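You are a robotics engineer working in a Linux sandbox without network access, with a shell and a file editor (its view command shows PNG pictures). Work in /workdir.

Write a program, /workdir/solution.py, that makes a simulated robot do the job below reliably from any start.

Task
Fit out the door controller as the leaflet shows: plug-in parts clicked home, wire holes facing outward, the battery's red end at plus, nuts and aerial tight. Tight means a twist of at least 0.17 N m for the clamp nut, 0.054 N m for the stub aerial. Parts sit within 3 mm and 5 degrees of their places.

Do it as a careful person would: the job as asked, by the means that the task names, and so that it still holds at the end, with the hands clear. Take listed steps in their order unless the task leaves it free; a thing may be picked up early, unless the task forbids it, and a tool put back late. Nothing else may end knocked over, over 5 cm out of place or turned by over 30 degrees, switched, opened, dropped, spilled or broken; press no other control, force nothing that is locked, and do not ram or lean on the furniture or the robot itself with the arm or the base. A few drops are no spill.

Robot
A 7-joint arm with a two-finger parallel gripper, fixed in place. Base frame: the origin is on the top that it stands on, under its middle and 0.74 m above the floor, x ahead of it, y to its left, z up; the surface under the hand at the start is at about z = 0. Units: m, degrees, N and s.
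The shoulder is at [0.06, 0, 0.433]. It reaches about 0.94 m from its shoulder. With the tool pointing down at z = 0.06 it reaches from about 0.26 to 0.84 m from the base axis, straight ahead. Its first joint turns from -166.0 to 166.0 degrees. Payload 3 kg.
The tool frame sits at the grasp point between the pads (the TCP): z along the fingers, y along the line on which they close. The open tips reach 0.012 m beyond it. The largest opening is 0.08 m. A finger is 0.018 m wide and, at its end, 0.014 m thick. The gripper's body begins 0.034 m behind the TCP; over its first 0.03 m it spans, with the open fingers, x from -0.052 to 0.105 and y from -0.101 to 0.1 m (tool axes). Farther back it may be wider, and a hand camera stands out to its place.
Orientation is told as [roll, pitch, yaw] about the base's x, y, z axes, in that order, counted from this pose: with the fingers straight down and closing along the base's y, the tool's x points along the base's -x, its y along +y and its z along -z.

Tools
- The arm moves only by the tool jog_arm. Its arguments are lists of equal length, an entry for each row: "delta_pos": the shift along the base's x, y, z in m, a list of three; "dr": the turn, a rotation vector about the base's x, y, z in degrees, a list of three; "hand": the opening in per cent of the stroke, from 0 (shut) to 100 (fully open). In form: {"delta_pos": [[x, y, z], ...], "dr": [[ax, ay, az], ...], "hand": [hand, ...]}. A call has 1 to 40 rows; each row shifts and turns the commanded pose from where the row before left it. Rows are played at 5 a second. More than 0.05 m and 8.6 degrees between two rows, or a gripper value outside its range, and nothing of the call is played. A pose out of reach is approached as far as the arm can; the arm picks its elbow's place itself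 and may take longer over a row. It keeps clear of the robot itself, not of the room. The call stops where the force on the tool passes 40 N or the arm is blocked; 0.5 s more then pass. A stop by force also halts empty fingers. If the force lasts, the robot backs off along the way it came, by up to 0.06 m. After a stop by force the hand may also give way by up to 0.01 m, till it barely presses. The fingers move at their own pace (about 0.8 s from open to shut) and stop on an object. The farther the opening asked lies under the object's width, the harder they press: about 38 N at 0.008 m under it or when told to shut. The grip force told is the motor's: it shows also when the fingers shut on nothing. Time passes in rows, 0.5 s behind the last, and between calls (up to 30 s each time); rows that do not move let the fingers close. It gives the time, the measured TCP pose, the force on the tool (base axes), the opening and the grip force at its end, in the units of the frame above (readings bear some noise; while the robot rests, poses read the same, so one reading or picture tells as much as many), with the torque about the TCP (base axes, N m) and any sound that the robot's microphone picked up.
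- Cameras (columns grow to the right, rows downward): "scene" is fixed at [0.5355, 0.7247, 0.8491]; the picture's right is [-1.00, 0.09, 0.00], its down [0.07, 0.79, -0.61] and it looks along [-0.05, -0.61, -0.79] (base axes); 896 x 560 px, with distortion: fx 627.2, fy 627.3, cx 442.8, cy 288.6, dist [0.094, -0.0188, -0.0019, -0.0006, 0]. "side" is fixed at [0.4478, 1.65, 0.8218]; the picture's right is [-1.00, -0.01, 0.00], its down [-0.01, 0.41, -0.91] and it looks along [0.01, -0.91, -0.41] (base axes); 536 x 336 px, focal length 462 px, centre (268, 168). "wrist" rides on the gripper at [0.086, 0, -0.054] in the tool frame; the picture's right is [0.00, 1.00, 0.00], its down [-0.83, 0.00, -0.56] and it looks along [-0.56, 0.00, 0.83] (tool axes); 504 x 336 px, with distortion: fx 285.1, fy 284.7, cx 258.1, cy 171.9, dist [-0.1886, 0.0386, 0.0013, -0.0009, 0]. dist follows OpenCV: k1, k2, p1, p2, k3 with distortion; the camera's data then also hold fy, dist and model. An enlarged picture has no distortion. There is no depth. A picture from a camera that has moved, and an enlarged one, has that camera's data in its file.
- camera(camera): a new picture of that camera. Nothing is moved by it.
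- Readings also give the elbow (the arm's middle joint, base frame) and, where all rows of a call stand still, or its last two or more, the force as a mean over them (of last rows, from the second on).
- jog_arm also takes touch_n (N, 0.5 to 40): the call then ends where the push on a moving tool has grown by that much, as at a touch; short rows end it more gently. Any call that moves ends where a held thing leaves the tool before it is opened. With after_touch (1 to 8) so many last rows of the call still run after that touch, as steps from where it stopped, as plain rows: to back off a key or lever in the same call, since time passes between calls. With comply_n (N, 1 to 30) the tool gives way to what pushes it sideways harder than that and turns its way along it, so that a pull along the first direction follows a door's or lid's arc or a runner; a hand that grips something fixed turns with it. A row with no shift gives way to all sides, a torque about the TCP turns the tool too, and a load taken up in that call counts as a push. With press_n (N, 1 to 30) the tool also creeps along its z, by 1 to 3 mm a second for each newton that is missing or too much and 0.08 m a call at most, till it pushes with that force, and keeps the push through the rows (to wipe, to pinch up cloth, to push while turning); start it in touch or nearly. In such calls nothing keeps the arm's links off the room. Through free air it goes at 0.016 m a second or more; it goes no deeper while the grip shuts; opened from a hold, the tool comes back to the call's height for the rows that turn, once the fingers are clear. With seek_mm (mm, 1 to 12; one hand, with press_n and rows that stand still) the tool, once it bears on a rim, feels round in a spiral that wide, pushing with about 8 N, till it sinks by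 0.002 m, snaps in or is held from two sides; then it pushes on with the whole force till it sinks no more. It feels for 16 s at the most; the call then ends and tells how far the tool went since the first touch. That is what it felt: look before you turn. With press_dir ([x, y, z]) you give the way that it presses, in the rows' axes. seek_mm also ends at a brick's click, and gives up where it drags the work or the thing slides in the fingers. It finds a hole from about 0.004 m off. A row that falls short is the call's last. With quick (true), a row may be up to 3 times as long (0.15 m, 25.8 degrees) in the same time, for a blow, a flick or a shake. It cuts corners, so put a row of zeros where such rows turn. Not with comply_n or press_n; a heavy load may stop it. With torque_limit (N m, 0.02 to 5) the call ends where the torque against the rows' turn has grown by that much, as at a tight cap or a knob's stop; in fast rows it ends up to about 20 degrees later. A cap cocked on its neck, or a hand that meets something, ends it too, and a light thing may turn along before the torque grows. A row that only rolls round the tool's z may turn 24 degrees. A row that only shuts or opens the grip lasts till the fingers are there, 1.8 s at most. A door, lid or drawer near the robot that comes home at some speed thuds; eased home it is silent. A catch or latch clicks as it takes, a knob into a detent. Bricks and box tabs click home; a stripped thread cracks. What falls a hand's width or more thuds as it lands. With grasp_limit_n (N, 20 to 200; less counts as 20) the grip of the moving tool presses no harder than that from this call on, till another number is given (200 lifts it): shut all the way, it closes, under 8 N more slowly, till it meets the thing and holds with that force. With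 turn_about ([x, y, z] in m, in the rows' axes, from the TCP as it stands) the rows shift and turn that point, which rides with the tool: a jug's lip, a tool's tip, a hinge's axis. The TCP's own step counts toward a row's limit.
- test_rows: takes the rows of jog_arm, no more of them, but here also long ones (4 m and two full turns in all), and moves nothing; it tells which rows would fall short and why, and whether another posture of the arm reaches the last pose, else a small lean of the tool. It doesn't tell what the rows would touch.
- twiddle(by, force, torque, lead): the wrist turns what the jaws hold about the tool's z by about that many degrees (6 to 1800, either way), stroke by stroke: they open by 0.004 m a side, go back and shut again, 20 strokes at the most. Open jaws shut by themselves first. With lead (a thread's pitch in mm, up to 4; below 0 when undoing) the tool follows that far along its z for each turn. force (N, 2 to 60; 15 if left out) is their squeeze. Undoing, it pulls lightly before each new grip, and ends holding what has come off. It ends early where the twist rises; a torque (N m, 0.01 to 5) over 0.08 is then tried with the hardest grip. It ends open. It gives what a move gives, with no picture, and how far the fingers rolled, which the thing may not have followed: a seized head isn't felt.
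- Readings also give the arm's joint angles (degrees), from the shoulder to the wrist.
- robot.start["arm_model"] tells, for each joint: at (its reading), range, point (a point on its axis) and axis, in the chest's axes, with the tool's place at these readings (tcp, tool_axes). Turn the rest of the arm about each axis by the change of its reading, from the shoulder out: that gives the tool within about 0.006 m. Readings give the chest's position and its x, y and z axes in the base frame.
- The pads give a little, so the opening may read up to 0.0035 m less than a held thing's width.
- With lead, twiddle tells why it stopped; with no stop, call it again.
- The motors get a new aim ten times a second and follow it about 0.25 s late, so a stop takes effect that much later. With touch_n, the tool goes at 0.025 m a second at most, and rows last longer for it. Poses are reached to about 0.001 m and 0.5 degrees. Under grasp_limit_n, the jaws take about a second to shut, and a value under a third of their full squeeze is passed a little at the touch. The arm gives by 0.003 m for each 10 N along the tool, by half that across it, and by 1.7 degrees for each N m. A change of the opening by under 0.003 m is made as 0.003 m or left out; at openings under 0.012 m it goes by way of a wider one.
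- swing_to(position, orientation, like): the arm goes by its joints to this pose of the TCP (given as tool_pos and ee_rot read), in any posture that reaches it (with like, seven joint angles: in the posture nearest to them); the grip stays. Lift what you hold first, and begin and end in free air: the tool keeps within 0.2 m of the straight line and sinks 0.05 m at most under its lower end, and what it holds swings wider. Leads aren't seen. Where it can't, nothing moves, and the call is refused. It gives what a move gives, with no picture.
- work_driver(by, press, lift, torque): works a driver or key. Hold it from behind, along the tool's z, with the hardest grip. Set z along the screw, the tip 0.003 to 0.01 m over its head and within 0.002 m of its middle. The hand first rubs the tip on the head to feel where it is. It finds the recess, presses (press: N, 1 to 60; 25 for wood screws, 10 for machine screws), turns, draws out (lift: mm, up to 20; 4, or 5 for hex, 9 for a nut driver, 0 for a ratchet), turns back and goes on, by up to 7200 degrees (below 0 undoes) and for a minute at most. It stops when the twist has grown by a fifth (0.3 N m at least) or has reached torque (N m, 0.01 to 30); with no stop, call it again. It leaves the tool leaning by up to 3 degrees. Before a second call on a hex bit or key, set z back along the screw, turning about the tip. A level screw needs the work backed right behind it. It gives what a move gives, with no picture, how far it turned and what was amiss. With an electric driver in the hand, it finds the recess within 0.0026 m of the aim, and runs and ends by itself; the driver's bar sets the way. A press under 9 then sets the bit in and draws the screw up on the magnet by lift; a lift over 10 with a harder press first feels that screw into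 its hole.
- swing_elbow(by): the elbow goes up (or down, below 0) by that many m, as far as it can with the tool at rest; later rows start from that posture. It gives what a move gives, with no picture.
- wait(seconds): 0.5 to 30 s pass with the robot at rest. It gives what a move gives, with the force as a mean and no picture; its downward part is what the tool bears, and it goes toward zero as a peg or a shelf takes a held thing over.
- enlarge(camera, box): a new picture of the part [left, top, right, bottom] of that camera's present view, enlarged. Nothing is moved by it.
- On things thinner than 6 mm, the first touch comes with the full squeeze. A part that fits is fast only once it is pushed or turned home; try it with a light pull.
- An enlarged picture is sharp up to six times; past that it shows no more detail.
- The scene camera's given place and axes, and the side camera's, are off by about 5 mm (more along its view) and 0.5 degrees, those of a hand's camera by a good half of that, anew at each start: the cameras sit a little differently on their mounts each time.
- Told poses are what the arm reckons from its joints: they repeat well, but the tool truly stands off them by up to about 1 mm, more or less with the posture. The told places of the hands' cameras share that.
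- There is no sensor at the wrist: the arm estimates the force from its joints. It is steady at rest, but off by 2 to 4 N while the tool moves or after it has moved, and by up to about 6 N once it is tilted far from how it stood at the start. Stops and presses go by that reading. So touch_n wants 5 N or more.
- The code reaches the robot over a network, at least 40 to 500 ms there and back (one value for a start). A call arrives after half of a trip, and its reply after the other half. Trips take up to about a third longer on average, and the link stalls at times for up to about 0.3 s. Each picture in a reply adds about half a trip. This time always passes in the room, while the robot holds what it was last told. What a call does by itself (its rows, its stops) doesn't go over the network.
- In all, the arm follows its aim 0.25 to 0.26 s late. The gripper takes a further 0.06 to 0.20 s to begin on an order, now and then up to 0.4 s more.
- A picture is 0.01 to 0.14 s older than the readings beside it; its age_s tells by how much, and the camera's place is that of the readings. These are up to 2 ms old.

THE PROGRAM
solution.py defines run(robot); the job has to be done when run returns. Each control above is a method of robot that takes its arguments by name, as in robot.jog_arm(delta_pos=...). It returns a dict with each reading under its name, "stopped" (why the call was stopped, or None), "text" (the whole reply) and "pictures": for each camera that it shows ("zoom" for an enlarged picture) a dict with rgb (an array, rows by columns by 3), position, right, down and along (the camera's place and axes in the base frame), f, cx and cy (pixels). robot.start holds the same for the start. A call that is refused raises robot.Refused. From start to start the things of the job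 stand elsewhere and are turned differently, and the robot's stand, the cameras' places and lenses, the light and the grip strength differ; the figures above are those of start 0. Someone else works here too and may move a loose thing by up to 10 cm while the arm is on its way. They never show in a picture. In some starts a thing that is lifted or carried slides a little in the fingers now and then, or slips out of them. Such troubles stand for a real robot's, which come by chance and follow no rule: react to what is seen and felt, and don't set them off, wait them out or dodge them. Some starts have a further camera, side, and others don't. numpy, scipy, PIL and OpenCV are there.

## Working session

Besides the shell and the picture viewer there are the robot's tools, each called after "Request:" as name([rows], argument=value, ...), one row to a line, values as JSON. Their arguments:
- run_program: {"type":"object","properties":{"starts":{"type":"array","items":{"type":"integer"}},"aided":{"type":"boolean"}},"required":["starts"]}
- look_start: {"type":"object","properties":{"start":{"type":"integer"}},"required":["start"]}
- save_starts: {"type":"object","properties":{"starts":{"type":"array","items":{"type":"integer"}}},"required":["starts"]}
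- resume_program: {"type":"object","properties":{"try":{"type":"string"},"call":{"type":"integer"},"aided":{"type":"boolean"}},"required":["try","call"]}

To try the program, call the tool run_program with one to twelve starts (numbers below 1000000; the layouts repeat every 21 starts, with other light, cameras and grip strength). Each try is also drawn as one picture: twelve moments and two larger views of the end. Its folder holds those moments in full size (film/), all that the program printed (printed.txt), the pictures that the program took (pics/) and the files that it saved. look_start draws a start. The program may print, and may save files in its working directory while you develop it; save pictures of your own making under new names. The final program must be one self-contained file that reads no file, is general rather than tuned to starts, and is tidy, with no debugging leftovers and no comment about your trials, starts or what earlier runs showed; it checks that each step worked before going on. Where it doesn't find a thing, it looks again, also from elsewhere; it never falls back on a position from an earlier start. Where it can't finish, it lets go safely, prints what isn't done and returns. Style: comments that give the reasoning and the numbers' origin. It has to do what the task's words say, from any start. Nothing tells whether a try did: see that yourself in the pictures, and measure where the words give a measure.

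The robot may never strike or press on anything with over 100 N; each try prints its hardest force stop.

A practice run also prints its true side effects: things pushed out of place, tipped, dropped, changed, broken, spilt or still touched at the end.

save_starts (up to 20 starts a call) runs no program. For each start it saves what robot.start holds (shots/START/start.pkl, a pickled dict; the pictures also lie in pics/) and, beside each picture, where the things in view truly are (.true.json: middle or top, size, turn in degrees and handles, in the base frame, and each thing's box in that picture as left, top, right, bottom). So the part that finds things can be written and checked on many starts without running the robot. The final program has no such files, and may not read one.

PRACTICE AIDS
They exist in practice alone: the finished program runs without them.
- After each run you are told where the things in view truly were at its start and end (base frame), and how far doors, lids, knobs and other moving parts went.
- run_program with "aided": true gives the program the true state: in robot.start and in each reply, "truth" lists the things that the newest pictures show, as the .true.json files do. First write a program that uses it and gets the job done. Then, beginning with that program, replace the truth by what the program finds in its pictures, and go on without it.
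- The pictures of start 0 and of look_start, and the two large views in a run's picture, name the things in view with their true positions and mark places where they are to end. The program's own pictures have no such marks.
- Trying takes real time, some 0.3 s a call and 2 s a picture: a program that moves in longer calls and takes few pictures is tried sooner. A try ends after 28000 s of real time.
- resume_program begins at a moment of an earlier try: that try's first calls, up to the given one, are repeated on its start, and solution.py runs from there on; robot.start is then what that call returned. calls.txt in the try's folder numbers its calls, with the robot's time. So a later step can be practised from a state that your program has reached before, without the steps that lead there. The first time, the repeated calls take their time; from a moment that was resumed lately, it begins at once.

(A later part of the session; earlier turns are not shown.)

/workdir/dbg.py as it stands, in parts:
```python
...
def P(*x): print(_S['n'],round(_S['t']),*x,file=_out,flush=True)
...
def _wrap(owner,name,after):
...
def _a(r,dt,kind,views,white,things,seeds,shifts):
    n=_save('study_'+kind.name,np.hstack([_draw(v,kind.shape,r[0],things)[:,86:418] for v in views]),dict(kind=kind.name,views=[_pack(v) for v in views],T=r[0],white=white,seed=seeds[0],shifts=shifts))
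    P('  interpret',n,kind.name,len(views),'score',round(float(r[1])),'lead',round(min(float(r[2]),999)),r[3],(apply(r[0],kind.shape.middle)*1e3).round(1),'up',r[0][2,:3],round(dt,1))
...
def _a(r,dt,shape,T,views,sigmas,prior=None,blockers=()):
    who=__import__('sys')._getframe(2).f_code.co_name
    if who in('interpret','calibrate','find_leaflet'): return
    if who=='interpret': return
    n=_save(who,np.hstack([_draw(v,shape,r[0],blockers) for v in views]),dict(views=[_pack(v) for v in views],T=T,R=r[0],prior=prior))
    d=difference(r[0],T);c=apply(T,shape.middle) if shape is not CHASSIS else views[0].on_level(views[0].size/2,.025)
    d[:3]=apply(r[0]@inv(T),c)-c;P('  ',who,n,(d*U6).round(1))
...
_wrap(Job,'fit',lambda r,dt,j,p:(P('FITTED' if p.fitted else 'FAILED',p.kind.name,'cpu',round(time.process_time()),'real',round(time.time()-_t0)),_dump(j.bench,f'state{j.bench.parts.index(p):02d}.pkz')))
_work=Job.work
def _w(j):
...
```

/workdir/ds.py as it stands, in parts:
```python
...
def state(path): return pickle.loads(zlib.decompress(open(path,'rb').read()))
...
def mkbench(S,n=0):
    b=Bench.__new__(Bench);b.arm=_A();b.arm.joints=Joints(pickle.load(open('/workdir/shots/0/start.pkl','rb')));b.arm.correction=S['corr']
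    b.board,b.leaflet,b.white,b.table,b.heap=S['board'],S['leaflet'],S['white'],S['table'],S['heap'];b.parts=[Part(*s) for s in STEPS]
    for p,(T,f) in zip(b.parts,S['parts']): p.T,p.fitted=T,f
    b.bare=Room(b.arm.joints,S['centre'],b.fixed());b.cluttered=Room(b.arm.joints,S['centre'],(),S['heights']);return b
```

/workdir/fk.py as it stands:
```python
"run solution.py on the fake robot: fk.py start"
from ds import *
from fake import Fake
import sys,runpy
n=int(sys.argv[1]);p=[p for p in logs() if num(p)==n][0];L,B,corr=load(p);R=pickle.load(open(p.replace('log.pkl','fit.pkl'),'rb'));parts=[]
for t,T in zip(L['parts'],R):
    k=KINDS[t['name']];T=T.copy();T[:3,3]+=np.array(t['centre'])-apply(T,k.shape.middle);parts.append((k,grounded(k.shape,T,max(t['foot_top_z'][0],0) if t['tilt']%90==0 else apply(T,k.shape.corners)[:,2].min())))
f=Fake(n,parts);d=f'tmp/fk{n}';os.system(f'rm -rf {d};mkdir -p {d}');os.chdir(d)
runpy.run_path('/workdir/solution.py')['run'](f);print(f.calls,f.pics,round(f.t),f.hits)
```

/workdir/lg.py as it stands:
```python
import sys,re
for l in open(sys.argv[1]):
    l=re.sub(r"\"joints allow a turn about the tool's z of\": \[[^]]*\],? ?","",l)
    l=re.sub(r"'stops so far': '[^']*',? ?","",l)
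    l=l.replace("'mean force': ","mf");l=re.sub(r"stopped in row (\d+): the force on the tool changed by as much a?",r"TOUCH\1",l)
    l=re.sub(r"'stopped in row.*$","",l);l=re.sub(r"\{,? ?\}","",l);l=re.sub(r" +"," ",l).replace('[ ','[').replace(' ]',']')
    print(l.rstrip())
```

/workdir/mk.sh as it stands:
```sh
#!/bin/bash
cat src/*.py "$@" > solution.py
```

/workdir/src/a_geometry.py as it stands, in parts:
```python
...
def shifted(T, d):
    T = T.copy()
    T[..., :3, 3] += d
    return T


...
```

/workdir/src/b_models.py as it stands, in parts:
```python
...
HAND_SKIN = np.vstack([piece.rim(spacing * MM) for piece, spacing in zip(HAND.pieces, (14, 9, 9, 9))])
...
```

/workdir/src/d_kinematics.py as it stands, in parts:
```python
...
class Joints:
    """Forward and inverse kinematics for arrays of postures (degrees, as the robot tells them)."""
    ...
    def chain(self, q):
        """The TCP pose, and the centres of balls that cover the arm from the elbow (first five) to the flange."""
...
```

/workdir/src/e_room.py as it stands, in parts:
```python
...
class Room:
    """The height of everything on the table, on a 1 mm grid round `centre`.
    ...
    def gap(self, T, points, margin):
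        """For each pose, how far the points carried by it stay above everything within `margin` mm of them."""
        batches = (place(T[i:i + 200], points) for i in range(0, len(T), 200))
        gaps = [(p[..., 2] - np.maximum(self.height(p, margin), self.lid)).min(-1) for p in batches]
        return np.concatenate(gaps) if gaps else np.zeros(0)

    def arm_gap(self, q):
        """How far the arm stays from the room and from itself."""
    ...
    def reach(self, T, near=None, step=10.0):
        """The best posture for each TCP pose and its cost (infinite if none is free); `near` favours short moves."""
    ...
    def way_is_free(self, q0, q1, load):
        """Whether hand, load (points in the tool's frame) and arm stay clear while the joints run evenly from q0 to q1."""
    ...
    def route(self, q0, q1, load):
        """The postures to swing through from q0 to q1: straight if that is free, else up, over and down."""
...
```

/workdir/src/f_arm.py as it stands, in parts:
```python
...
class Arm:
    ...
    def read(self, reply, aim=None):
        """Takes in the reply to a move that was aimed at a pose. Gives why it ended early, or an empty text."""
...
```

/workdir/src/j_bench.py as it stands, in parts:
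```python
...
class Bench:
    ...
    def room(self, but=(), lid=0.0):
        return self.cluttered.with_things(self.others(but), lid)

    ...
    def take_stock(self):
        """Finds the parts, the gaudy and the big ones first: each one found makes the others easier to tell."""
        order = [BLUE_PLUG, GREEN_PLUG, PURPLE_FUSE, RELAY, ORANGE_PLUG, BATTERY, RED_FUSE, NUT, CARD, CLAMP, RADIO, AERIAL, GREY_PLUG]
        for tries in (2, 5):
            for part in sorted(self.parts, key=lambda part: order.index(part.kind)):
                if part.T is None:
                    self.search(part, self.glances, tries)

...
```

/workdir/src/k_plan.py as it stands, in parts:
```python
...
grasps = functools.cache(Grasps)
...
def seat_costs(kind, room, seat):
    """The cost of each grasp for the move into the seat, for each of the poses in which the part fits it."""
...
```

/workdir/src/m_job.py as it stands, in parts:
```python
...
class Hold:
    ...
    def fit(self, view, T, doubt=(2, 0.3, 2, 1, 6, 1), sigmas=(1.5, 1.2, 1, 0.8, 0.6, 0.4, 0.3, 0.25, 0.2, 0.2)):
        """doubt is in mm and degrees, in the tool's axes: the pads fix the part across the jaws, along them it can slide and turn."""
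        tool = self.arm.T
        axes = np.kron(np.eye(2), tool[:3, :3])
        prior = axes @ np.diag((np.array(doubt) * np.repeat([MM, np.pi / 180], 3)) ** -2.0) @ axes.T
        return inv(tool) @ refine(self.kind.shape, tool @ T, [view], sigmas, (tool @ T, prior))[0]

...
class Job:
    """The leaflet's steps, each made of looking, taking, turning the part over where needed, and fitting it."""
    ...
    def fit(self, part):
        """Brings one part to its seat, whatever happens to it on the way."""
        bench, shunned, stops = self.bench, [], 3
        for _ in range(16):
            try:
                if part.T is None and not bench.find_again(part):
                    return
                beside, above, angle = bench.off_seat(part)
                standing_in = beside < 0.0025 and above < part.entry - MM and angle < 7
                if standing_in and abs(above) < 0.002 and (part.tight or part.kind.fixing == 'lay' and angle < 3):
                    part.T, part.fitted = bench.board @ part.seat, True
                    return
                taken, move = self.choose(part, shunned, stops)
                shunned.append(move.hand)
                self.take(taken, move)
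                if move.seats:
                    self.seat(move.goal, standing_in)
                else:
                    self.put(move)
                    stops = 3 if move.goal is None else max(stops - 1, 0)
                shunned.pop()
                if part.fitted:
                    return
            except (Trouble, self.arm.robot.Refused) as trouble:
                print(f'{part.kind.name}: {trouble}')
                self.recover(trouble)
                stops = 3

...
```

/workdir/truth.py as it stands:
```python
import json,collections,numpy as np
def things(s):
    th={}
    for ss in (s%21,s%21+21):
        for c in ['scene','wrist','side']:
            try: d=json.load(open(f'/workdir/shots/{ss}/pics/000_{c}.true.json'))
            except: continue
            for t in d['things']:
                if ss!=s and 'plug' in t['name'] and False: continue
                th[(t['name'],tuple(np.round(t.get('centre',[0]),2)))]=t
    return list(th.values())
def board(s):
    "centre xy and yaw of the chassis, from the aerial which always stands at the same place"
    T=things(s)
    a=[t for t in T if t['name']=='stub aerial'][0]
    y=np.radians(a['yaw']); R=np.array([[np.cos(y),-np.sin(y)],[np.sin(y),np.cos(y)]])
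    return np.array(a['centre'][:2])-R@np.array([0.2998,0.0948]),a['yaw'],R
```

```bash
cd /workdir && for n in 2 5; do echo == $n; python3 lg.py tmp/fk$n/out.txt | grep "PLAN\|TROUBLE\|FIT\|FAIL\|stock\|find_again\|Error\|low_route None" | cut -c1-150 | head -90; done
```

```text
== 2
151 144 stock missing [] 57 MB 328
151 144 PLAN none red fuse 1.9
151 144 PLAN red fuse up [0. 1. 0.] width 22.0 38 at [-2.1 12.6 10.5] lean 30 SNATCH 4.1
174 174 PLAN red fuse up [-0. 1. 0.] width 19.0 27 at [0. 13.1 20.3] lean 45 (-45, 'SEAT') 0.9
199 210 FITTED red fuse cpu 107 real 109
199 210 PLAN none purple fuse 2.0
199 210 PLAN purple fuse up [-0. 1. 0.] width 22.0 38 at [0. 10. 10.6] lean 0 SNATCH 2.6
223 242 PLAN purple fuse up [0. 1. 0.] width 19.0 27 at [0. 13.6 17.9] lean -30 (60, 'SEAT') 0.9
232 257 TROUBLE in line_up no way for the arm
232 257 TROUBLE in seat no way for the arm
247 276 PLAN purple fuse up [-0. 1. -0.] width 19.0 27 at [0. 13.1 20.3] lean 45 (-45, 'SEAT') 0.9
257 291 low_route None 0.0
271 307 FITTED purple fuse cpu 128 real 131
271 307 PLAN grey plug up [0. 0.99 -0.15] width 37.5 46 at [0. 7.6 18.4] lean 3 (-5, 'stage [454. -94.] up [0. 1. 0.]') 3.8
296 339 PLAN grey plug up [0. 1. -0.] width 37.5 46 at [0. 9.5 27.] lean -30 (60, 'stage [460. -105.] up [0. 0. 1.]') 1.1
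325 381 PLAN grey plug up [-0. 0. 1.] width 37.5 46 at [0. 0. 24.] lean 0 (0, 'SEAT') 0.7
352 414 FITTED grey plug cpu 150 real 153
352 414 PLAN blue plug up [-0. 1. 0.] width 22.5 30 at [0. 13.9 20.4] lean -35 (55, 'stage [460. -105.] up [0. 0. 1.]') 3.2
360 424 TROUBLE in take the part is not where it was
371 435 find_again blue plug True
371 435 PLAN blue plug up [-0. 1. 0.] width 22.5 30 at [0. 13.9 20.4] lean -35 (55, 'stage [460. -105.] up [0. 0. 1.]') 1.0
371 435 PLAN blue plug up [-0. 1. 0.] width 24.0 40 at [-0. 11.9 12.5] lean 0 SNATCH 4.5
393 468 PLAN blue plug up [0. 1. 0.] width 22.5 30 at [0. 9.5 27.] lean -30 (60, 'stage [460. -105.] up [0. 0. 1.]') 1.1
423 509 PLAN blue plug up [-0. 0. 1.] width 16.0 24 at [0. 0. 24.] lean 0 (0, 'SEAT') 0.7
448 538 FITTED blue plug cpu 182 real 186
448 538 PLAN green plug up [-0.21 0.85 -0.47] width 30.0 38 at [0. 9.8 15.6] lean -19 (15, 'stage [454. -94.] up [0. 1. 0.]') 3.1
449 538 TROUBLE in take no way for the arm
450 540 PLAN green plug up [-0.21 0.85 -0.47] width 30.0 38 at [0. 14.1 12.8] lean 13 (-25, 'stage [454. -94.] up [0. 1. 0.]') 1.0
460 554 low_route None 0.0
475 574 PLAN green plug up [-0. 1. 0.] width 30.0 38 at [0. 11.7 27.] lean -30 (60, 'SEAT') 0.4
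503 613 FITTED green plug cpu 197 real 201
503 613 PLAN orange plug up [-0. 0. 1.] width 16.0 24 at [0. 0. 24.] lean 0 (0, 'SEAT') 3.1
526 640 FITTED orange plug cpu 204 real 208
526 640 PLAN relay up [-0. 1. 0.] width 28.0 36 at [0. 10.9 25.7] lean 50 (-40, 'SEAT') 2.9
556 681 FITTED relay cpu 214 real 218
556 681 PLAN relay up [-0. 1. 0.] width 28.0 36 at [0. 14.1 35.8] lean 45 (-45, 'SEAT') 0.6
582 713 FITTED relay cpu 219 real 223
582 713 PLAN radio module up [0.36 -0. 0.93] width 26.0 34 at [0.5 0. 19.4] lean -11 (10, 'SEAT') 2.2
608 743 FITTED radio module cpu 225 real 229
608 743 PLAN speech card up [0. -0.04 1.] width 5.5 14 at [0. 0. 23.5] lean -2 (0, 'SEAT') 2.1
634 776 FITTED speech card cpu 234 real 238
634 776 PLAN battery up [0. 0. 1.] width 43.0 51 at [0. -18. 41.] lean 0 (0, 'SEAT') 0.8
645 792 low_route None 0.0
661 814 find_again battery True
661 814 FITTED battery cpu 241 real 245
661 814 PLAN battery clamp up [-0. 0. 1.] width 20.0 28 at [18. 0. 15.1] lean 0 (0, 'SEAT') 1.8
689 846 find_again battery clamp True
689 846 FITTED battery clamp cpu 248 real 253
689 846 PLAN clamp nut up [-0. -0. 1.] width 23.2 31 at [0. 0. 16.2] lean 0 (0, 'SEAT') 8.7
725 963 find_again clamp nut True
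725 963 FITTED clamp nut cpu 265 real 269
725 963 PLAN clamp nut up [0. 0. 1.] width 23.2 31 at [0. 0. 16.2] lean 0 (0, 'SEAT') 7.6
761 1080 find_again clamp nut True
761 1080 FITTED clamp nut cpu 279 real 284
761 1080 PLAN stub aerial up [0. -0. 1.] width 9.2 17 at [0. 0. 52.5] lean 0 (0, 'SEAT') 7.0
793 1155 find_again stub aerial True
793 1155 FITTED stub aerial cpu 294 real 299
== 5
181 184 stock missing [] 76 MB 366
181 184 PLAN red fuse up [0. 1. 0.] width 19.0 27 at [0. 12. 14.2] lean -5 (-5, 'stage [100. 419.] up [0. 1. 0.]') 2.4
191 197 low_route None 0.0
191 197 TROUBLE in put no way for the arm
208 219 PLAN red fuse up [-0. 1. 0.] width 19.0 27 at [0. 12.9 18.7] lean 50 (-40, 'SEAT') 0.9
217 230 TROUBLE in line_up no way for the arm
217 230 TROUBLE in seat no way for the arm
232 248 PLAN red fuse up [-0. 1. 0.] width 19.0 27 at [0. 12.9 18.7] lean 50 (-40, 'SEAT') 0.9
232 248 PLAN red fuse up [-0. 1. 0.] width 20.0 36 at [-0. 11.6 13.6] lean 15 SNATCH 2.8
253 275 PLAN red fuse up [-0. 1. 0.] width 19.0 27 at [0. 12.9 18.7] lean 50 (-40, 'SEAT') 0.7
253 275 PLAN red fuse up [-0. 1. 0.] width 20.0 36 at [-0. 11.6 13.6] lean 15 SNATCH 2.8
274 303 PLAN red fuse up [-0. 1. 0.] width 19.0 27 at [0. 12.9 18.7] lean 50 (-40, 'SEAT') 0.8
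274 303 PLAN red fuse up [-0. 1. 0.] width 20.0 36 at [0. 11.6 13.6] lean -15 SNATCH 2.7
296 335 PLAN red fuse up [-0. 1. -0.] width 19.0 27 at [0. 12.9 18.7] lean 50 (-40, 'SEAT') 0.8
296 335 PLAN red fuse up [-0. 1. -0.] width 20.0 36 at [0. 11.6 13.6] lean -15 SNATCH 2.7
317 361 PLAN red fuse up [-0. 1. -0.] width 19.0 27 at [0. 12.9 18.7] lean 50 (-40, 'SEAT') 0.8
317 361 PLAN red fuse up [-0. 1. -0.] width 20.0 36 at [0. 11.6 13.6] lean -15 SNATCH 2.6
338 388 PLAN red fuse up [-0. 1. -0.] width 19.0 27 at [0. 12.9 18.7] lean 50 (-40, 'SEAT') 0.8
338 388 PLAN red fuse up [-0. 1. -0.] width 20.0 36 at [0. 11.6 13.6] lean -15 SNATCH 2.6
359 414 PLAN red fuse up [0. 1. -0.] width 19.0 27 at [0. 12.9 18.7] lean 50 (-40, 'SEAT') 0.8
359 414 PLAN red fuse up [0. 1. -0.] width 20.0 36 at [0. 11.6 13.6] lean -15 SNATCH 2.8
380 441 PLAN red fuse up [-0. 1. -0.] width 19.0 27 at [0. 12.9 18.7] lean 50 (-40, 'SEAT') 0.8
380 441 PLAN red fuse up [-0. 1. -0.] width 20.0 36 at [0. 11.6 13.6] lean -15 SNATCH 2.6
401 467 PLAN red fuse up [-0. 1. -0.] width 19.0 27 at [0. 12.9 18.7] lean 50 (-40, 'SEAT') 0.8
401 467 PLAN red fuse up [-0. 1. -0.] width 20.0 36 at [0. 11.6 13.6] lean -15 SNATCH 2.6
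422 494 PLAN red fuse up [-0. 1. -0.] width 19.0 27 at [0. 12.9 18.7] lean 50 (-40, 'SEAT') 0.8
422 494 PLAN red fuse up [-0. 1. -0.] width 20.0 36 at [0. 11.6 13.6] lean -15 SNATCH 2.2
443 520 PLAN red fuse up [0. 1. 0.] width 19.0 27 at [0. 12.9 18.7] lean 50 (-40, 'SEAT') 0.8
443 520 PLAN red fuse up [0. 1. 0.] width 20.0 36 at [0. 11.6 13.6] lean 15 SNATCH 2.6
465 551 PLAN red fuse up [-0. 1. 0.] width 19.0 27 at [0. 12.9 18.7] lean 50 (-40, 'SEAT') 0.8
465 551 PLAN red fuse up [-0. 1. 0.] width 20.0 36 at [0. 11.6 13.6] lean -15 SNATCH 2.6
487 583 PLAN red fuse up [0. 1. -0.] width 19.0 27 at [0. 12.9 18.7] lean 50 (-40, 'SEAT') 0.6
487 583 PLAN red fuse up [0. 1. -0.] width 20.0 36 at [0. 11.6 13.6] lean -15 SNATCH 1.9
508 610 PLAN red fuse up [0. 1. -0.] width 19.0 27 at [0. 12.9 18.7] lean 50 (-40, 'SEAT') 0.8
508 610 PLAN red fuse up [0. 1. -0.] width 20.0 36 at [0. 11.6 13.6] lean -15 SNATCH 2.3
529 636 FAILED red fuse cpu 237 real 241
529 636 PLAN none purple fuse 2.3
529 636 PLAN purple fuse up [-0. 1. 0.] width 22.0 38 at [-4.5 10. 10.6] lean 0 SNATCH 2.9
551 667 PLAN purple fuse up [0. 1. 0.] width 19.0 27 at [0. 13.1 20.3] lean 45 (-45, 'SEAT') 1.1
560 678 TROUBLE in line_up no way for the arm
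560 678 TROUBLE in seat no way for the arm
575 697 PLAN purple fuse up [-0. 1. -0.] width 19.0 27 at [0. 12.9 20.5] lean 50 (-40, 'SEAT') 1.0
602 730 FITTED purple fuse cpu 258 real 263
602 730 PLAN grey plug up [-0. 1. 0.] width 37.5 46 at [0. 13.1 23.4] lean 55 (-35, 'stage [106. 410.] up [0. 0. 1.]') 3.2
634 776 PLAN grey plug up [0. 0. 1.] width 37.5 46 at [0. 0. 24.] lean 0 (0, 'SEAT') 0.7
656 799 FITTED grey plug cpu 276 real 281
656 799 PLAN blue plug up [0. 1. 0.] width 22.5 30 at [0. 11.6 20.4] lean -35 (55, 'stage [106. 410.] up [0. 0. 1.]') 3.4
685 839 PLAN blue plug up [0. 0. 1.] width 16.0 24 at [0. 0. 24.] lean 0 (0, 'SEAT') 0.6
708 864 FITTED blue plug cpu 288 real 294
708 864 PLAN none green plug 3.0
708 864 PLAN green plug up [-0.34 0.89 0.29] width 26.0 42 at [-5.9 8.2 13.6] lean -18 SNATCH 4.4
733 898 PLAN green plug up [-0. 1. 0.] width 30.0 38 at [0. 7.6 16.7] lean 5 (5, 'stage [99. 441.] up [0. 1. 0.]') 0.9
756 926 PLAN green plug up [-0. 1. 0.] width 30.0 38 at [0. 9.5 27.] lean -30 (60, 'SEAT') 0.5
785 966 FITTED green plug cpu 312 real 318
785 966 PLAN orange plug up [1. -0. 0.05] width 16.0 24 at [13.2 0. 25.] lean -32 (55, 'stage [106. 470.] up [0. 0. 1.]') 4.0
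814 1004 PLAN orange plug up [-0. 0. 1.] width 16.0 24 at [0. 0. 24.] lean 0 (0, 'SEAT') 0.7
844 1040 FITTED orange plug cpu 328 real 335
844 1040 PLAN relay up [-0. 1. 0.] width 28.0 36 at [0. 6. 20.] lean 0 (0, 'stage [92. 473.] up [0. 1. 0.]') 3.8
855 1057 low_route None 0.0
855 1057 TROUBLE in put no way for the arm
871 1077 PLAN relay up [-0. 1. 0.] width 28.0 36 at [0. 11.1 29.] lean 45 (-45, 'SEAT') 1.0
899 1112 FITTED relay cpu 345 real 352
899 1112 PLAN relay up [0. 1. 0.] width 28.0 36 at [0. 12. 20.] lean 0 (0, 'stage [98. 429.] up [0. 1. 0.]') 1.9
909 1126 low_route None 0.0
909 1126 TROUBLE in put no way for the arm
926 1148 PLAN relay up [-0. 1. 0.] width 28.0 36 at [0. 14.1 35.8] lean 45 (-45, 'SEAT') 0.9
954 1182 FITTED relay cpu 361 real 367
954 1182 PLAN radio module up [-0. -0. 1.] width 40.0 48 at [0. 0. 22.5] lean 0 (0, 'SEAT') 3.3
979 1211 FITTED radio module cpu 369 real 375
979 1211 PLAN speech card up [-0.02 -0.08 1.] width 5.5 14 at [-5.3 0. 30.8] lean 5 (0, 'SEAT') 2.1
1006 1242 FITTED speech card cpu 377 real 384
1006 1242 PLAN battery up [-0. 0. 1.] width 43.0 51 at [0. -18. 41.] lean 0 (0, 'SEAT') 1.0
1018 1262 low_route None 0.0
1034 1283 find_again battery True
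1034 1283 FITTED battery cpu 384 real 391
1034 1283 PLAN none battery clamp 1.2
1034 1283 PLAN battery clamp up [0. 0. 1.] width 46.0 62 at [26.8 -10.4 13.] lean 0 SNATCH 1.9
1057 1317 PLAN battery clamp up [0. 0. 1.] width 20.0 28 at [0. 0. 15.1] lean 0 (0, 'SEAT') 1.1
1084 1350 find_again battery clamp True
1084 1350 FITTED battery clamp cpu 400 real 407
1084 1350 PLAN clamp nut up [-0. 0. 1.] width 23.2 31 at [0. 0. 16.2] lean 0 (0, 'SEAT') 6.3
1121 1469 find_again clamp nut True
1121 1469 FITTED clamp nut cpu 413 real 419
1121 1469 PLAN clamp nut up [-0. -0. 1.] width 23.2 31 at [0. 0. 16.2] lean 0 (0, 'SEAT') 6.7
1157 1587 find_again clamp nut True
1157 1587 FITTED clamp nut cpu 424 real 431
1157 1587 PLAN stub aerial up [-0. 0. 1.] width 9.2 17 at [0. 0. 52.5] lean 0 (0, 'SEAT') 7.3
1192 1667 find_again stub aerial True
1192 1667 FITTED stub aerial cpu 438 real 445
1192 1667 PLAN none red fuse 0.3
```

```bash
cd /workdir && python3 - <<'EOF'
s=open('dbg.py').read()
s=s.replace("_work=Job.work","""def _a(r,dt,room,q0,q1,load):
    if r is None:
        import zlib;P('   NO ROUTE',_S['n'],q0,q1);open(f"noroute{_S['n']}.pkz",'wb').write(zlib.compress(pickle.dumps((room.centre,room.heights,room.lid,q0,q1,load)),1))
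_wrap(Room,'route',_a)
_work=Job.work""")
open('dbg.py','w').write(s)
EOF
cat > x_first.py <<'EOF'

def _w(j):
    j.bench.take_stock()
    for p in j.bench.parts[:2]: j.fit(p)
Job.work=_w
EOF
sed -i 's/for _ in range(16):/for _ in range(16):/' src/m_job.py
export OMP_NUM_THREADS=1; ./mk.sh dbg.py x_first.py; for n in 2 5; do (timeout 175 python3 fk.py $n 2>&1 | tail -3) & done; wait; grep -h "NO ROUTE\|no way" tmp/fk2/out.txt tmp/fk5/out.txt; cat src/d_kinematics.py; cat ds.py
```

```text
purple fuse: no way for the arm
Not done: grey plug, blue plug, green plug, orange plug, relay, relay, radio module, speech card, battery, battery clamp, clamp nut, clamp nut, stub aerial
271 120 307 []
232 257 TROUBLE in line_up no way for the arm
232 257 TROUBLE in seat no way for the arm
247 276 RECOVERED from no way for the arm
193 201    NO ROUTE 193 [71.48 74.09  1.32 53.55 -7.42 50.28 67.  ] [113.76  35.25 -19.42 142.24  46.57  12.63 111.  ]
193 201 TROUBLE in put no way for the arm
210 223 RECOVERED from no way for the arm
219 234 TROUBLE in line_up no way for the arm
219 234 TROUBLE in seat no way for the arm
234 252 RECOVERED from no way for the arm


# ---------------------------------------------------------------- the arm's joints

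# Link lengths of the arm (a Franka Panda), as the joint axes in robot.start["arm_model"] give them.
UPPER_ARM, FOREARM, ELBOW_OFFSET, WRIST_OFFSET, WRIST_TO_TCP = 0.316, 0.384, 0.0825, 0.088, 0.207
BALL = 0.06
DOWN = np.diag([-1.0, 1.0, -1.0])


def spin(axis, degrees):
    """Rotation matrices about a coordinate axis (0, 1, 2) for an array of angles."""
    c, s = np.cos(np.radians(degrees)), np.sin(np.radians(degrees))
    R = np.zeros(np.shape(degrees) + (3, 3))
    i, j = (axis + 1) % 3, (axis + 2) % 3
    R[..., axis, axis], R[..., i, i], R[..., j, j], R[..., j, i], R[..., i, j] = 1, c, c, s, -s
    return R


class Joints:
    """Forward and inverse kinematics for arrays of postures (degrees, as the robot tells them)."""

    def __init__(self, start):
        model = start['arm_model']
        self.low, self.high = np.array(model['range'], float).T
        self.shoulder = np.add(start['chest position'], model['point'][1])

    def chain(self, q):
        """The TCP pose, and the centres of balls that cover the arm from the elbow (first five) to the flange."""
        q = np.moveaxis(np.asarray(q, float), -1, 0)
        upper = spin(2, q[0]) @ spin(1, q[1]) @ spin(2, q[2])
        elbow = self.shoulder + upper @ [ELBOW_OFFSET, 0, UPPER_ARM]
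        lower = upper @ spin(1, q[3])
        wrist = elbow + lower @ [-ELBOW_OFFSET, 0, FOREARM]
        fore = lower @ spin(2, q[4])
        last = fore @ spin(1, q[5])
        T = np.zeros(q.shape[1:] + (4, 4))
        T[..., :3, :3] = last @ spin(2, q[6])
        T[..., :3, 3] = wrist + last @ [-WRIST_OFFSET, 0, WRIST_TO_TCP]
        T[..., 3, 3] = 1
        balls = [elbow + lower @ d for d in ([0, 0.05, 0], [0, -0.05, 0], [-ELBOW_OFFSET, 0, 0.09], [-ELBOW_OFFSET, 0, 0.17])]
        balls += [wrist + fore @ d for d in ([0, 0.05, -0.11], [0, 0.07, 0], [0, 0, 0])]
        balls += [T[..., :3, 3] - d * T[..., :3, 2] for d in (0.235, 0.17)]
        return T, np.stack(balls, -2)

    def self_gap(self, q, T, balls):
        """How far wrist and hand stay from the robot's own column and shoulder, and the hand from the forearm."""
        hand = place(T, HAND_OUTLINE)
        points = np.concatenate([hand, balls[..., 4:, :]], -2) - self.shoulder
        radius = np.r_[np.zeros(len(HAND_OUTLINE)), np.full(balls.shape[-2] - 4, BALL)]
        # The column is 0.06 m in radius and widens to its foot; the shoulder sticks out 0.13 m to both sides.
        column = np.linalg.norm(points - Z * points[..., 2:].clip(-0.4, 0), axis=-1) - np.interp(points[..., 2], [-0.31, -0.18], [0.085, 0.062])
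        axis = spin(2, q[..., 0])[..., None, :, 1]
        centre = axis * (points * axis).sum(-1, keepdims=True).clip(-0.07, 0.07) + Z * points[..., 2:].clip(-0.04, 0)
        shoulder = np.linalg.norm(points - centre, axis=-1) - BALL
        forearm = np.linalg.norm(hand[..., None, :] - balls[..., None, 2:6, :], axis=-1) - BALL
        return np.minimum((np.minimum(column, shoulder) - radius).min(-1), forearm.min((-1, -2)))

    def strain(self, q):
        """A cost that is low for natural postures, and high near a joint's end or a stretched elbow (27 degrees)."""
        spare = np.minimum(q - np.maximum(self.low, [-999, -999, -999, 27, -999, -999, -999]), self.high - q)
        # An elbow out to the side or far back sweeps through room that the camera has not seen.
        astray = (np.sin(np.radians(q[..., 1])) * np.sin(np.radians(q[..., 2]))) ** 2 + (np.minimum(q[..., 1] + 35, 0) / 45) ** 2
        return (np.maximum(1 - spare / 18, 0) ** 2).sum(-1) + 0.5 * astray + 0.05 * (q[..., 2] / 90) ** 2 + 0.05 * (q[..., 4] / 90) ** 2

    def postures(self, T, step=10.0):
        """For n TCP poses, the postures (n, m, 7) that reach them, the last joint sampled; NaN where none does."""
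        q7 = np.arange(self.low[6] + 4, self.high[6], step)
        last = T[:, None, :3, :3] @ spin(2, -q7)
        to_wrist = T[:, None, :3, 3] - last @ [-WRIST_OFFSET, 0, WRIST_TO_TCP] - self.shoulder
        a, b = np.hypot(UPPER_ARM, ELBOW_OFFSET), np.hypot(FOREARM, ELBOW_OFFSET)
        with np.errstate(invalid='ignore', divide='ignore'):
            # The elbow's angle follows from the distance between shoulder and wrist centre.
            q4 = (np.arccos(((to_wrist ** 2).sum(-1) - a * a - b * b) / (2 * a * b))
                  + np.arctan2(ELBOW_OFFSET, UPPER_ARM) + np.arctan2(ELBOW_OFFSET, FOREARM))
            # That same line, in the forearm's axes and in those of the last link, gives joints 5 and 6.
            u = ELBOW_OFFSET * (np.cos(q4) - 1) - UPPER_ARM * np.sin(q4)
            w = ELBOW_OFFSET * np.sin(q4) + UPPER_ARM * np.cos(q4) + FOREARM
            seen = np.einsum('nmij,nmi->nmj', last, to_wrist)
            q5 = np.arcsin(-seen[..., 1] / u)
            q5 = np.concatenate([q5, np.where(q5 > 0, np.pi, -np.pi) - q5], 1)
            q4, u, w, seen, last = (np.concatenate([v, v], 1) for v in (q4, u, w, seen, last))
            q6 = np.arctan2(u * np.cos(q5), w) - np.arctan2(seen[..., 0], seen[..., 2])
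            q4, q5, q6 = np.degrees([q4, q5, (q6 + np.pi / 2) % (2 * np.pi) - np.pi / 2])
            upper = last @ spin(1, -q6) @ spin(2, -q5) @ spin(1, -q4)
            q1, q2, q3 = np.degrees([np.arctan2(upper[..., 1, 2], upper[..., 0, 2]), np.arccos(upper[..., 2, 2]),
                                     np.arctan2(upper[..., 2, 1], -upper[..., 2, 0])])
            q = np.stack([q1, q2, q3, q4, q5, q6, np.broadcast_to(np.tile(q7, 2), q1.shape)], -1)
            # The shoulder reaches the same pose bent the other way.
            other = q * [1, -1, 1, 1, 1, 1, 1] - 180 * np.sign(q) * [1, 0, 1, 0, 0, 0, 0]
            q = np.concatenate([q, other], 1)
            q[~((q > self.low) & (q < self.high)).all(-1)] = np.nan
        return q
from dv import *
from truth import board as tboard, things as tthings
def unpack(d,corr=None):
    v=View(cv2.imdecode(d['jpg'],1),d['f'],d['c'],d['T'] if corr is None else d['told']@corr);v.told=d['told'];v.blockers=[(FINGER,T) for T in d['bl']];return v
def logs(): return sorted(glob.glob('/workdir/runs/01[0-2]_start*/log.pkl'),key=lambda p:int(p.split('start')[1].split('/')[0]))
def num(p): return int(p.split('start')[1].split('/')[0])
KINDS={'red plug-in fuse':RED_FUSE,'purple plug-in fuse':PURPLE_FUSE,'grey terminal plug':GREY_PLUG,'blue terminal plug':BLUE_PLUG,'green terminal plug':GREEN_PLUG,'orange terminal plug':ORANGE_PLUG,'lock relay':RELAY,'radio module':RADIO,'speech card':CARD,'standby battery':BATTERY,'battery clamp':CLAMP,'clamp nut':NUT,'stub aerial':AERIAL}
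def load(p):
    L=pickle.load(open(p,'rb'));B,corr=pickle.load(open(p.replace('log.pkl','cal.pkl'),'rb'));return L,B,corr
def sq(im,n=160): return cv2.resize(im,(n,n),interpolation=cv2.INTER_AREA) if im.size else np.zeros((n,n,3),np.uint8)
import json,zlib
def state(path): return pickle.loads(zlib.decompress(open(path,'rb').read()))
def runview(d,n,corr,opening=.08):
    j=json.load(open(f'{d}/pics/{n:03d}_zoom.json'));j['rgb']=cv2.imread(f'{d}/pics/{n:03d}_zoom.png')[:,:,::-1].copy();v=mkview(j,corr);v.told=campose(j)
    H=v.told@inv(CAMERA);v.blockers=[(FINGER,H@s@pose(Y*opening/2)) for s in TWO_WAYS];return v
def runviews(d,a,b,corr): return [runview(d,n,corr) for n in range(a,b+1) if os.path.exists(f'{d}/pics/{n:03d}_zoom.json')]
class _A: pass
def mkbench(S,n=0):
    b=Bench.__new__(Bench);b.arm=_A();b.arm.joints=Joints(pickle.load(open('/workdir/shots/0/start.pkl','rb')));b.arm.correction=S['corr']
    b.board,b.leaflet,b.white,b.table,b.heap=S['board'],S['leaflet'],S['white'],S['table'],S['heap'];b.parts=[Part(*s) for s in STEPS]
    for p,(T,f) in zip(b.parts,S['parts']): p.T,p.fitted=T,f
    b.bare=Room(b.arm.joints,S['centre'],b.fixed());b.cluttered=Room(b.arm.joints,S['centre'],(),S['heights']);return b
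```

```bash
cd /workdir && cat > t22.py <<'EOF'
from ds import *
J=Joints(pickle.load(open('/workdir/shots/0/start.pkl','rb')))
for p in sorted(glob.glob('tmp/fk*/noroute*.pkz')+glob.glob('runs/*/noroute*.pkz')):
    c,h,lid,q0,q1,load=state(p);room=Room(J,c,(),h,lid)
    T=J.chain(np.array([q0,q1]))[0];pts=np.vstack([HAND_SKIN,load])
    print(p,'lid',lid,q0.round(),q1.round(),T[:,:3,3].round(3).tolist(),'gap',room.gap(T,pts,4).round(3),room.gap(T,pts,15).round(3),'arm',room.arm_gap(np.array([q0,q1])).round(3))
    for q,U in zip((q0,q1),T):
        for rise in (.05,.13,.25):
            f,cost=room.reach(shifted(U,rise*Z)[None],q,4.0);print('  ',rise,f[0].round(),cost.round(2),np.isfinite(cost[0]) and (room.way_is_free(q,f[0],load),room.way_is_free(f[0],q,load)))
    print(room.route(q0,q1,load))
EOF
OMP_NUM_THREADS=1 python3 t22.py
```

```text
tmp/fk5/noroute193.pkz lid 0.028 [71. 74.  1. 54. -7. 50. 67.] [114.  35. -19. 142.  47.  13. 111.] [[0.307, 0.737, 0.068], [0.108, 0.407, 0.067]] gap [0.025 0.024] [0.024 0.024] arm [ 0.056 -0.609]
   0.05 [71. 67.  2. 60. -8. 52. 67.] [0.04] (np.True_, np.True_)
   0.13 [70. 58.  3. 64. -8. 56. 67.] [0.09] (np.True_, np.True_)
   0.25 [ 68.  49.   7.  62. -10.  68.  67.] [0.15] (np.True_, np.True_)
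   0.05 [  62.   23.   16.  147.  -35.   17. -189.] [1.55] (np.False_, np.False_)
   0.13 [  16.   17.   62.  150.  -37.   31. -189.] [1.68] (np.False_, np.False_)
   0.25 [ 146.  -24.  -63.  148.  -30.   52. -193.] [1.76] (np.False_, np.False_)
None
```

```bash
cd /workdir && cat > t23.py <<'EOF'
from ds import *
for n,i,lean in((2,1,60),(5,0,-40)):
    b=mkbench(state(f'tmp/fk{n}/stock.pkz'));part=b.parts[i];room=b.room([part]);seat=b.board@part.seat;W=grasps(part.kind)
    seats,into=seat_costs(part.kind,room,seat)
    for S,c in zip(seats,into):
        H=S@W.T;L=np.round(np.degrees(np.arccos(np.minimum(-H[:,2,2],1)))*np.sign(H[:,2,0]+1e-9));k=np.flatnonzero((L==lean)&np.isfinite(c)&(W.width>.018))
        for g in np.unique(W.group[k]):
            kk=k[W.group[k]==g];q,cost=room.reach(H[kk]);print(n,g,len(kk),c[kk].min().round(2),cost.min().round(2),cost.max().round(2),q[0].round(),room.arm_gap(q[:1]).round(3))
            for up in(.03,.06,.09):
                q2,c2=room.reach(shifted(H[kk[:1]],Z*up),q[0],2.);print('     ',up,q2[0].round(),c2.round(2))
print(b.arm.joints.low,b.arm.joints.high)
EOF
OMP_NUM_THREADS=1 python3 t23.py
```

```text
2 12 18 1.01 0.08 0.09 [ -11.   43.  -11.  139. -112.   54.    5.] [0.049]
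      0.03 [ -17.   36.   -7.  143. -113.   56.    1.] [0.13]
      0.06 [ -10.   31.  -14.  146. -110.   52.   -1.] [0.15]
      0.09 [ -10.   25.  -14.  149. -109.   52.   -5.] [0.18]
2 132 18 1.01 0.08 0.09 [ -11.   43.  -11.  139. -112.   54.    5.] [0.049]
      0.03 [ -17.   36.   -7.  143. -113.   56.    1.] [0.13]
      0.06 [ -10.   31.  -14.  146. -110.   52.   -1.] [0.15]
      0.09 [ -10.   25.  -14.  149. -109.   52.   -5.] [0.18]
5 64 12 0.88 0.01 0.01 [  40.   43.    6.  127.   33.   46. -165.] [0.062]
      0.03 [  38.   38.    8.  129.   31.   48. -163.] [0.04]
      0.06 [  41.   33.    5.  131.   33.   51. -163.] [0.06]
      0.09 [  40.   28.    5.  133.   31.   54. -161.] [0.09]
5 80 51 0.65 0.08 0.08 [  63.   37.    2.  140. -111.   40. -185.] [0.038]
      0.03 [  61.   31.    4.  144. -109.   40. -189.] [0.12]
      0.06 [  63.   25.    2.  147. -106.   38. -193.] [0.21]
      0.09 [  76.   19.  -12.  149. -100.   33. -197.] [0.41]
5 64 51 0.65 0.08 0.08 [  63.   37.    2.  140. -111.   40. -185.] [0.038]
      0.03 [  61.   31.    4.  144. -109.   40. -189.] [0.12]
      0.06 [  63.   25.    2.  147. -106.   38. -193.] [0.21]
      0.09 [  76.   19.  -12.  149. -100.   33. -197.] [0.41]
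5 80 12 0.88 0.01 0.01 [  40.   43.    6.  127.   33.   46. -165.] [0.062]
      0.03 [  38.   38.    8.  129.   31.   48. -163.] [0.04]
      0.06 [  41.   33.    5.  131.   33.   51. -163.] [0.06]
      0.09 [  40.   28.    5.  133.   31.   54. -161.] [0.09]
[-164.  -99. -164.    6. -164.  -33. -209.] [164.  99. 164. 174. 164. 179. 119.]
```

```bash
cd /workdir && python3 lg.py tmp/fk2/out.txt | grep -B14 -A3 "TROUBLE in line_up" | cut -c1-170;  python3 lg.py tmp/fk5/out.txt | grep -B8 -A3 "TROUBLE in line_up" | cut -c1-170
```

```text
215 233 jog {'touch_n': 5} [0. 0. -8.1] z 13.1 F [0, 0, 0] o 21.8 the force on the tool changed by as much as was asked {'heard': None}
218 236 jog {'touch_n': 32} [0. 0. 22.5] z 36.0 F [0, 0, 0] o 30.8
219 238 jog {'touch_n': 32} [0. 0. 28.] z 64.0 F [0, 0, 0] o 30.8
223 242 interpret d040 purple fuse 2 score 334 lead 167 [0.81 0.94] [555.4 -129.4 3.1] up [0. 1. 0.] 1.1
223 242 PLAN purple fuse up [0. 1. 0.] width 19.0 27 at [0. 13.6 17.9] lean -30 (60, 'SEAT') 0.8
226 249 look_again d041 [-0. 0. 0. 0. -0.1 -0.1]
226 249 shares [0.91 0.91]
228 253 jog {'touch_n': 7} [0. 0. -50.2] z 16.6 F [0, 0, 0] o 27.0
229 253 look_again d042 [0. -0. -0. 0. -0.1 0.]
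229 253 shares [0.78 0.92]
231 254 fit d043 [-0. -0. -0. -0. -0. 0.]
231 254 fit d044 [-0.2 0. 0. -0. 0. 0.]
231 254 shares [0.76 0.93]
232 257 jog {'touch_n': 32} [0. 0. 52.] z 68.7 F [0, 0, 0] o 19.0
232 257 TROUBLE in line_up no way for the arm
232 257 TROUBLE in seat no way for the arm
233 259 jog {'touch_n': 32} [0. 0. 20.] z 88.7 F [0, 0, 0] o 19.0
233 259 low_route 1 0.0
213 226 shares [0.82 0.95]
215 230 jog {'touch_n': 7} [0. 0. -50.6] z 16.0 F [0, 0, 0] o 27.0
216 230 look_again d044 [0. 0. 0. -0. 0. 0.]
216 230 shares [0.84 0.95]
218 232 fit d045 [-0. 0. 0. 0. -0. -0.]
218 232 fit d046 [-0. -0. 0.1 0.2 -0.3 -0.]
218 232 shares [0.83 0.96]
219 234 jog {'touch_n': 32} [0. 0. 52.] z 68.0 F [0, 0, 0] o 19.0
219 234 TROUBLE in line_up no way for the arm
219 234 TROUBLE in seat no way for the arm
220 236 jog {'touch_n': 32} [0. 0. 20.] z 88.0 F [0, 0, 0] o 19.0
220 236 low_route 1 0.0
```

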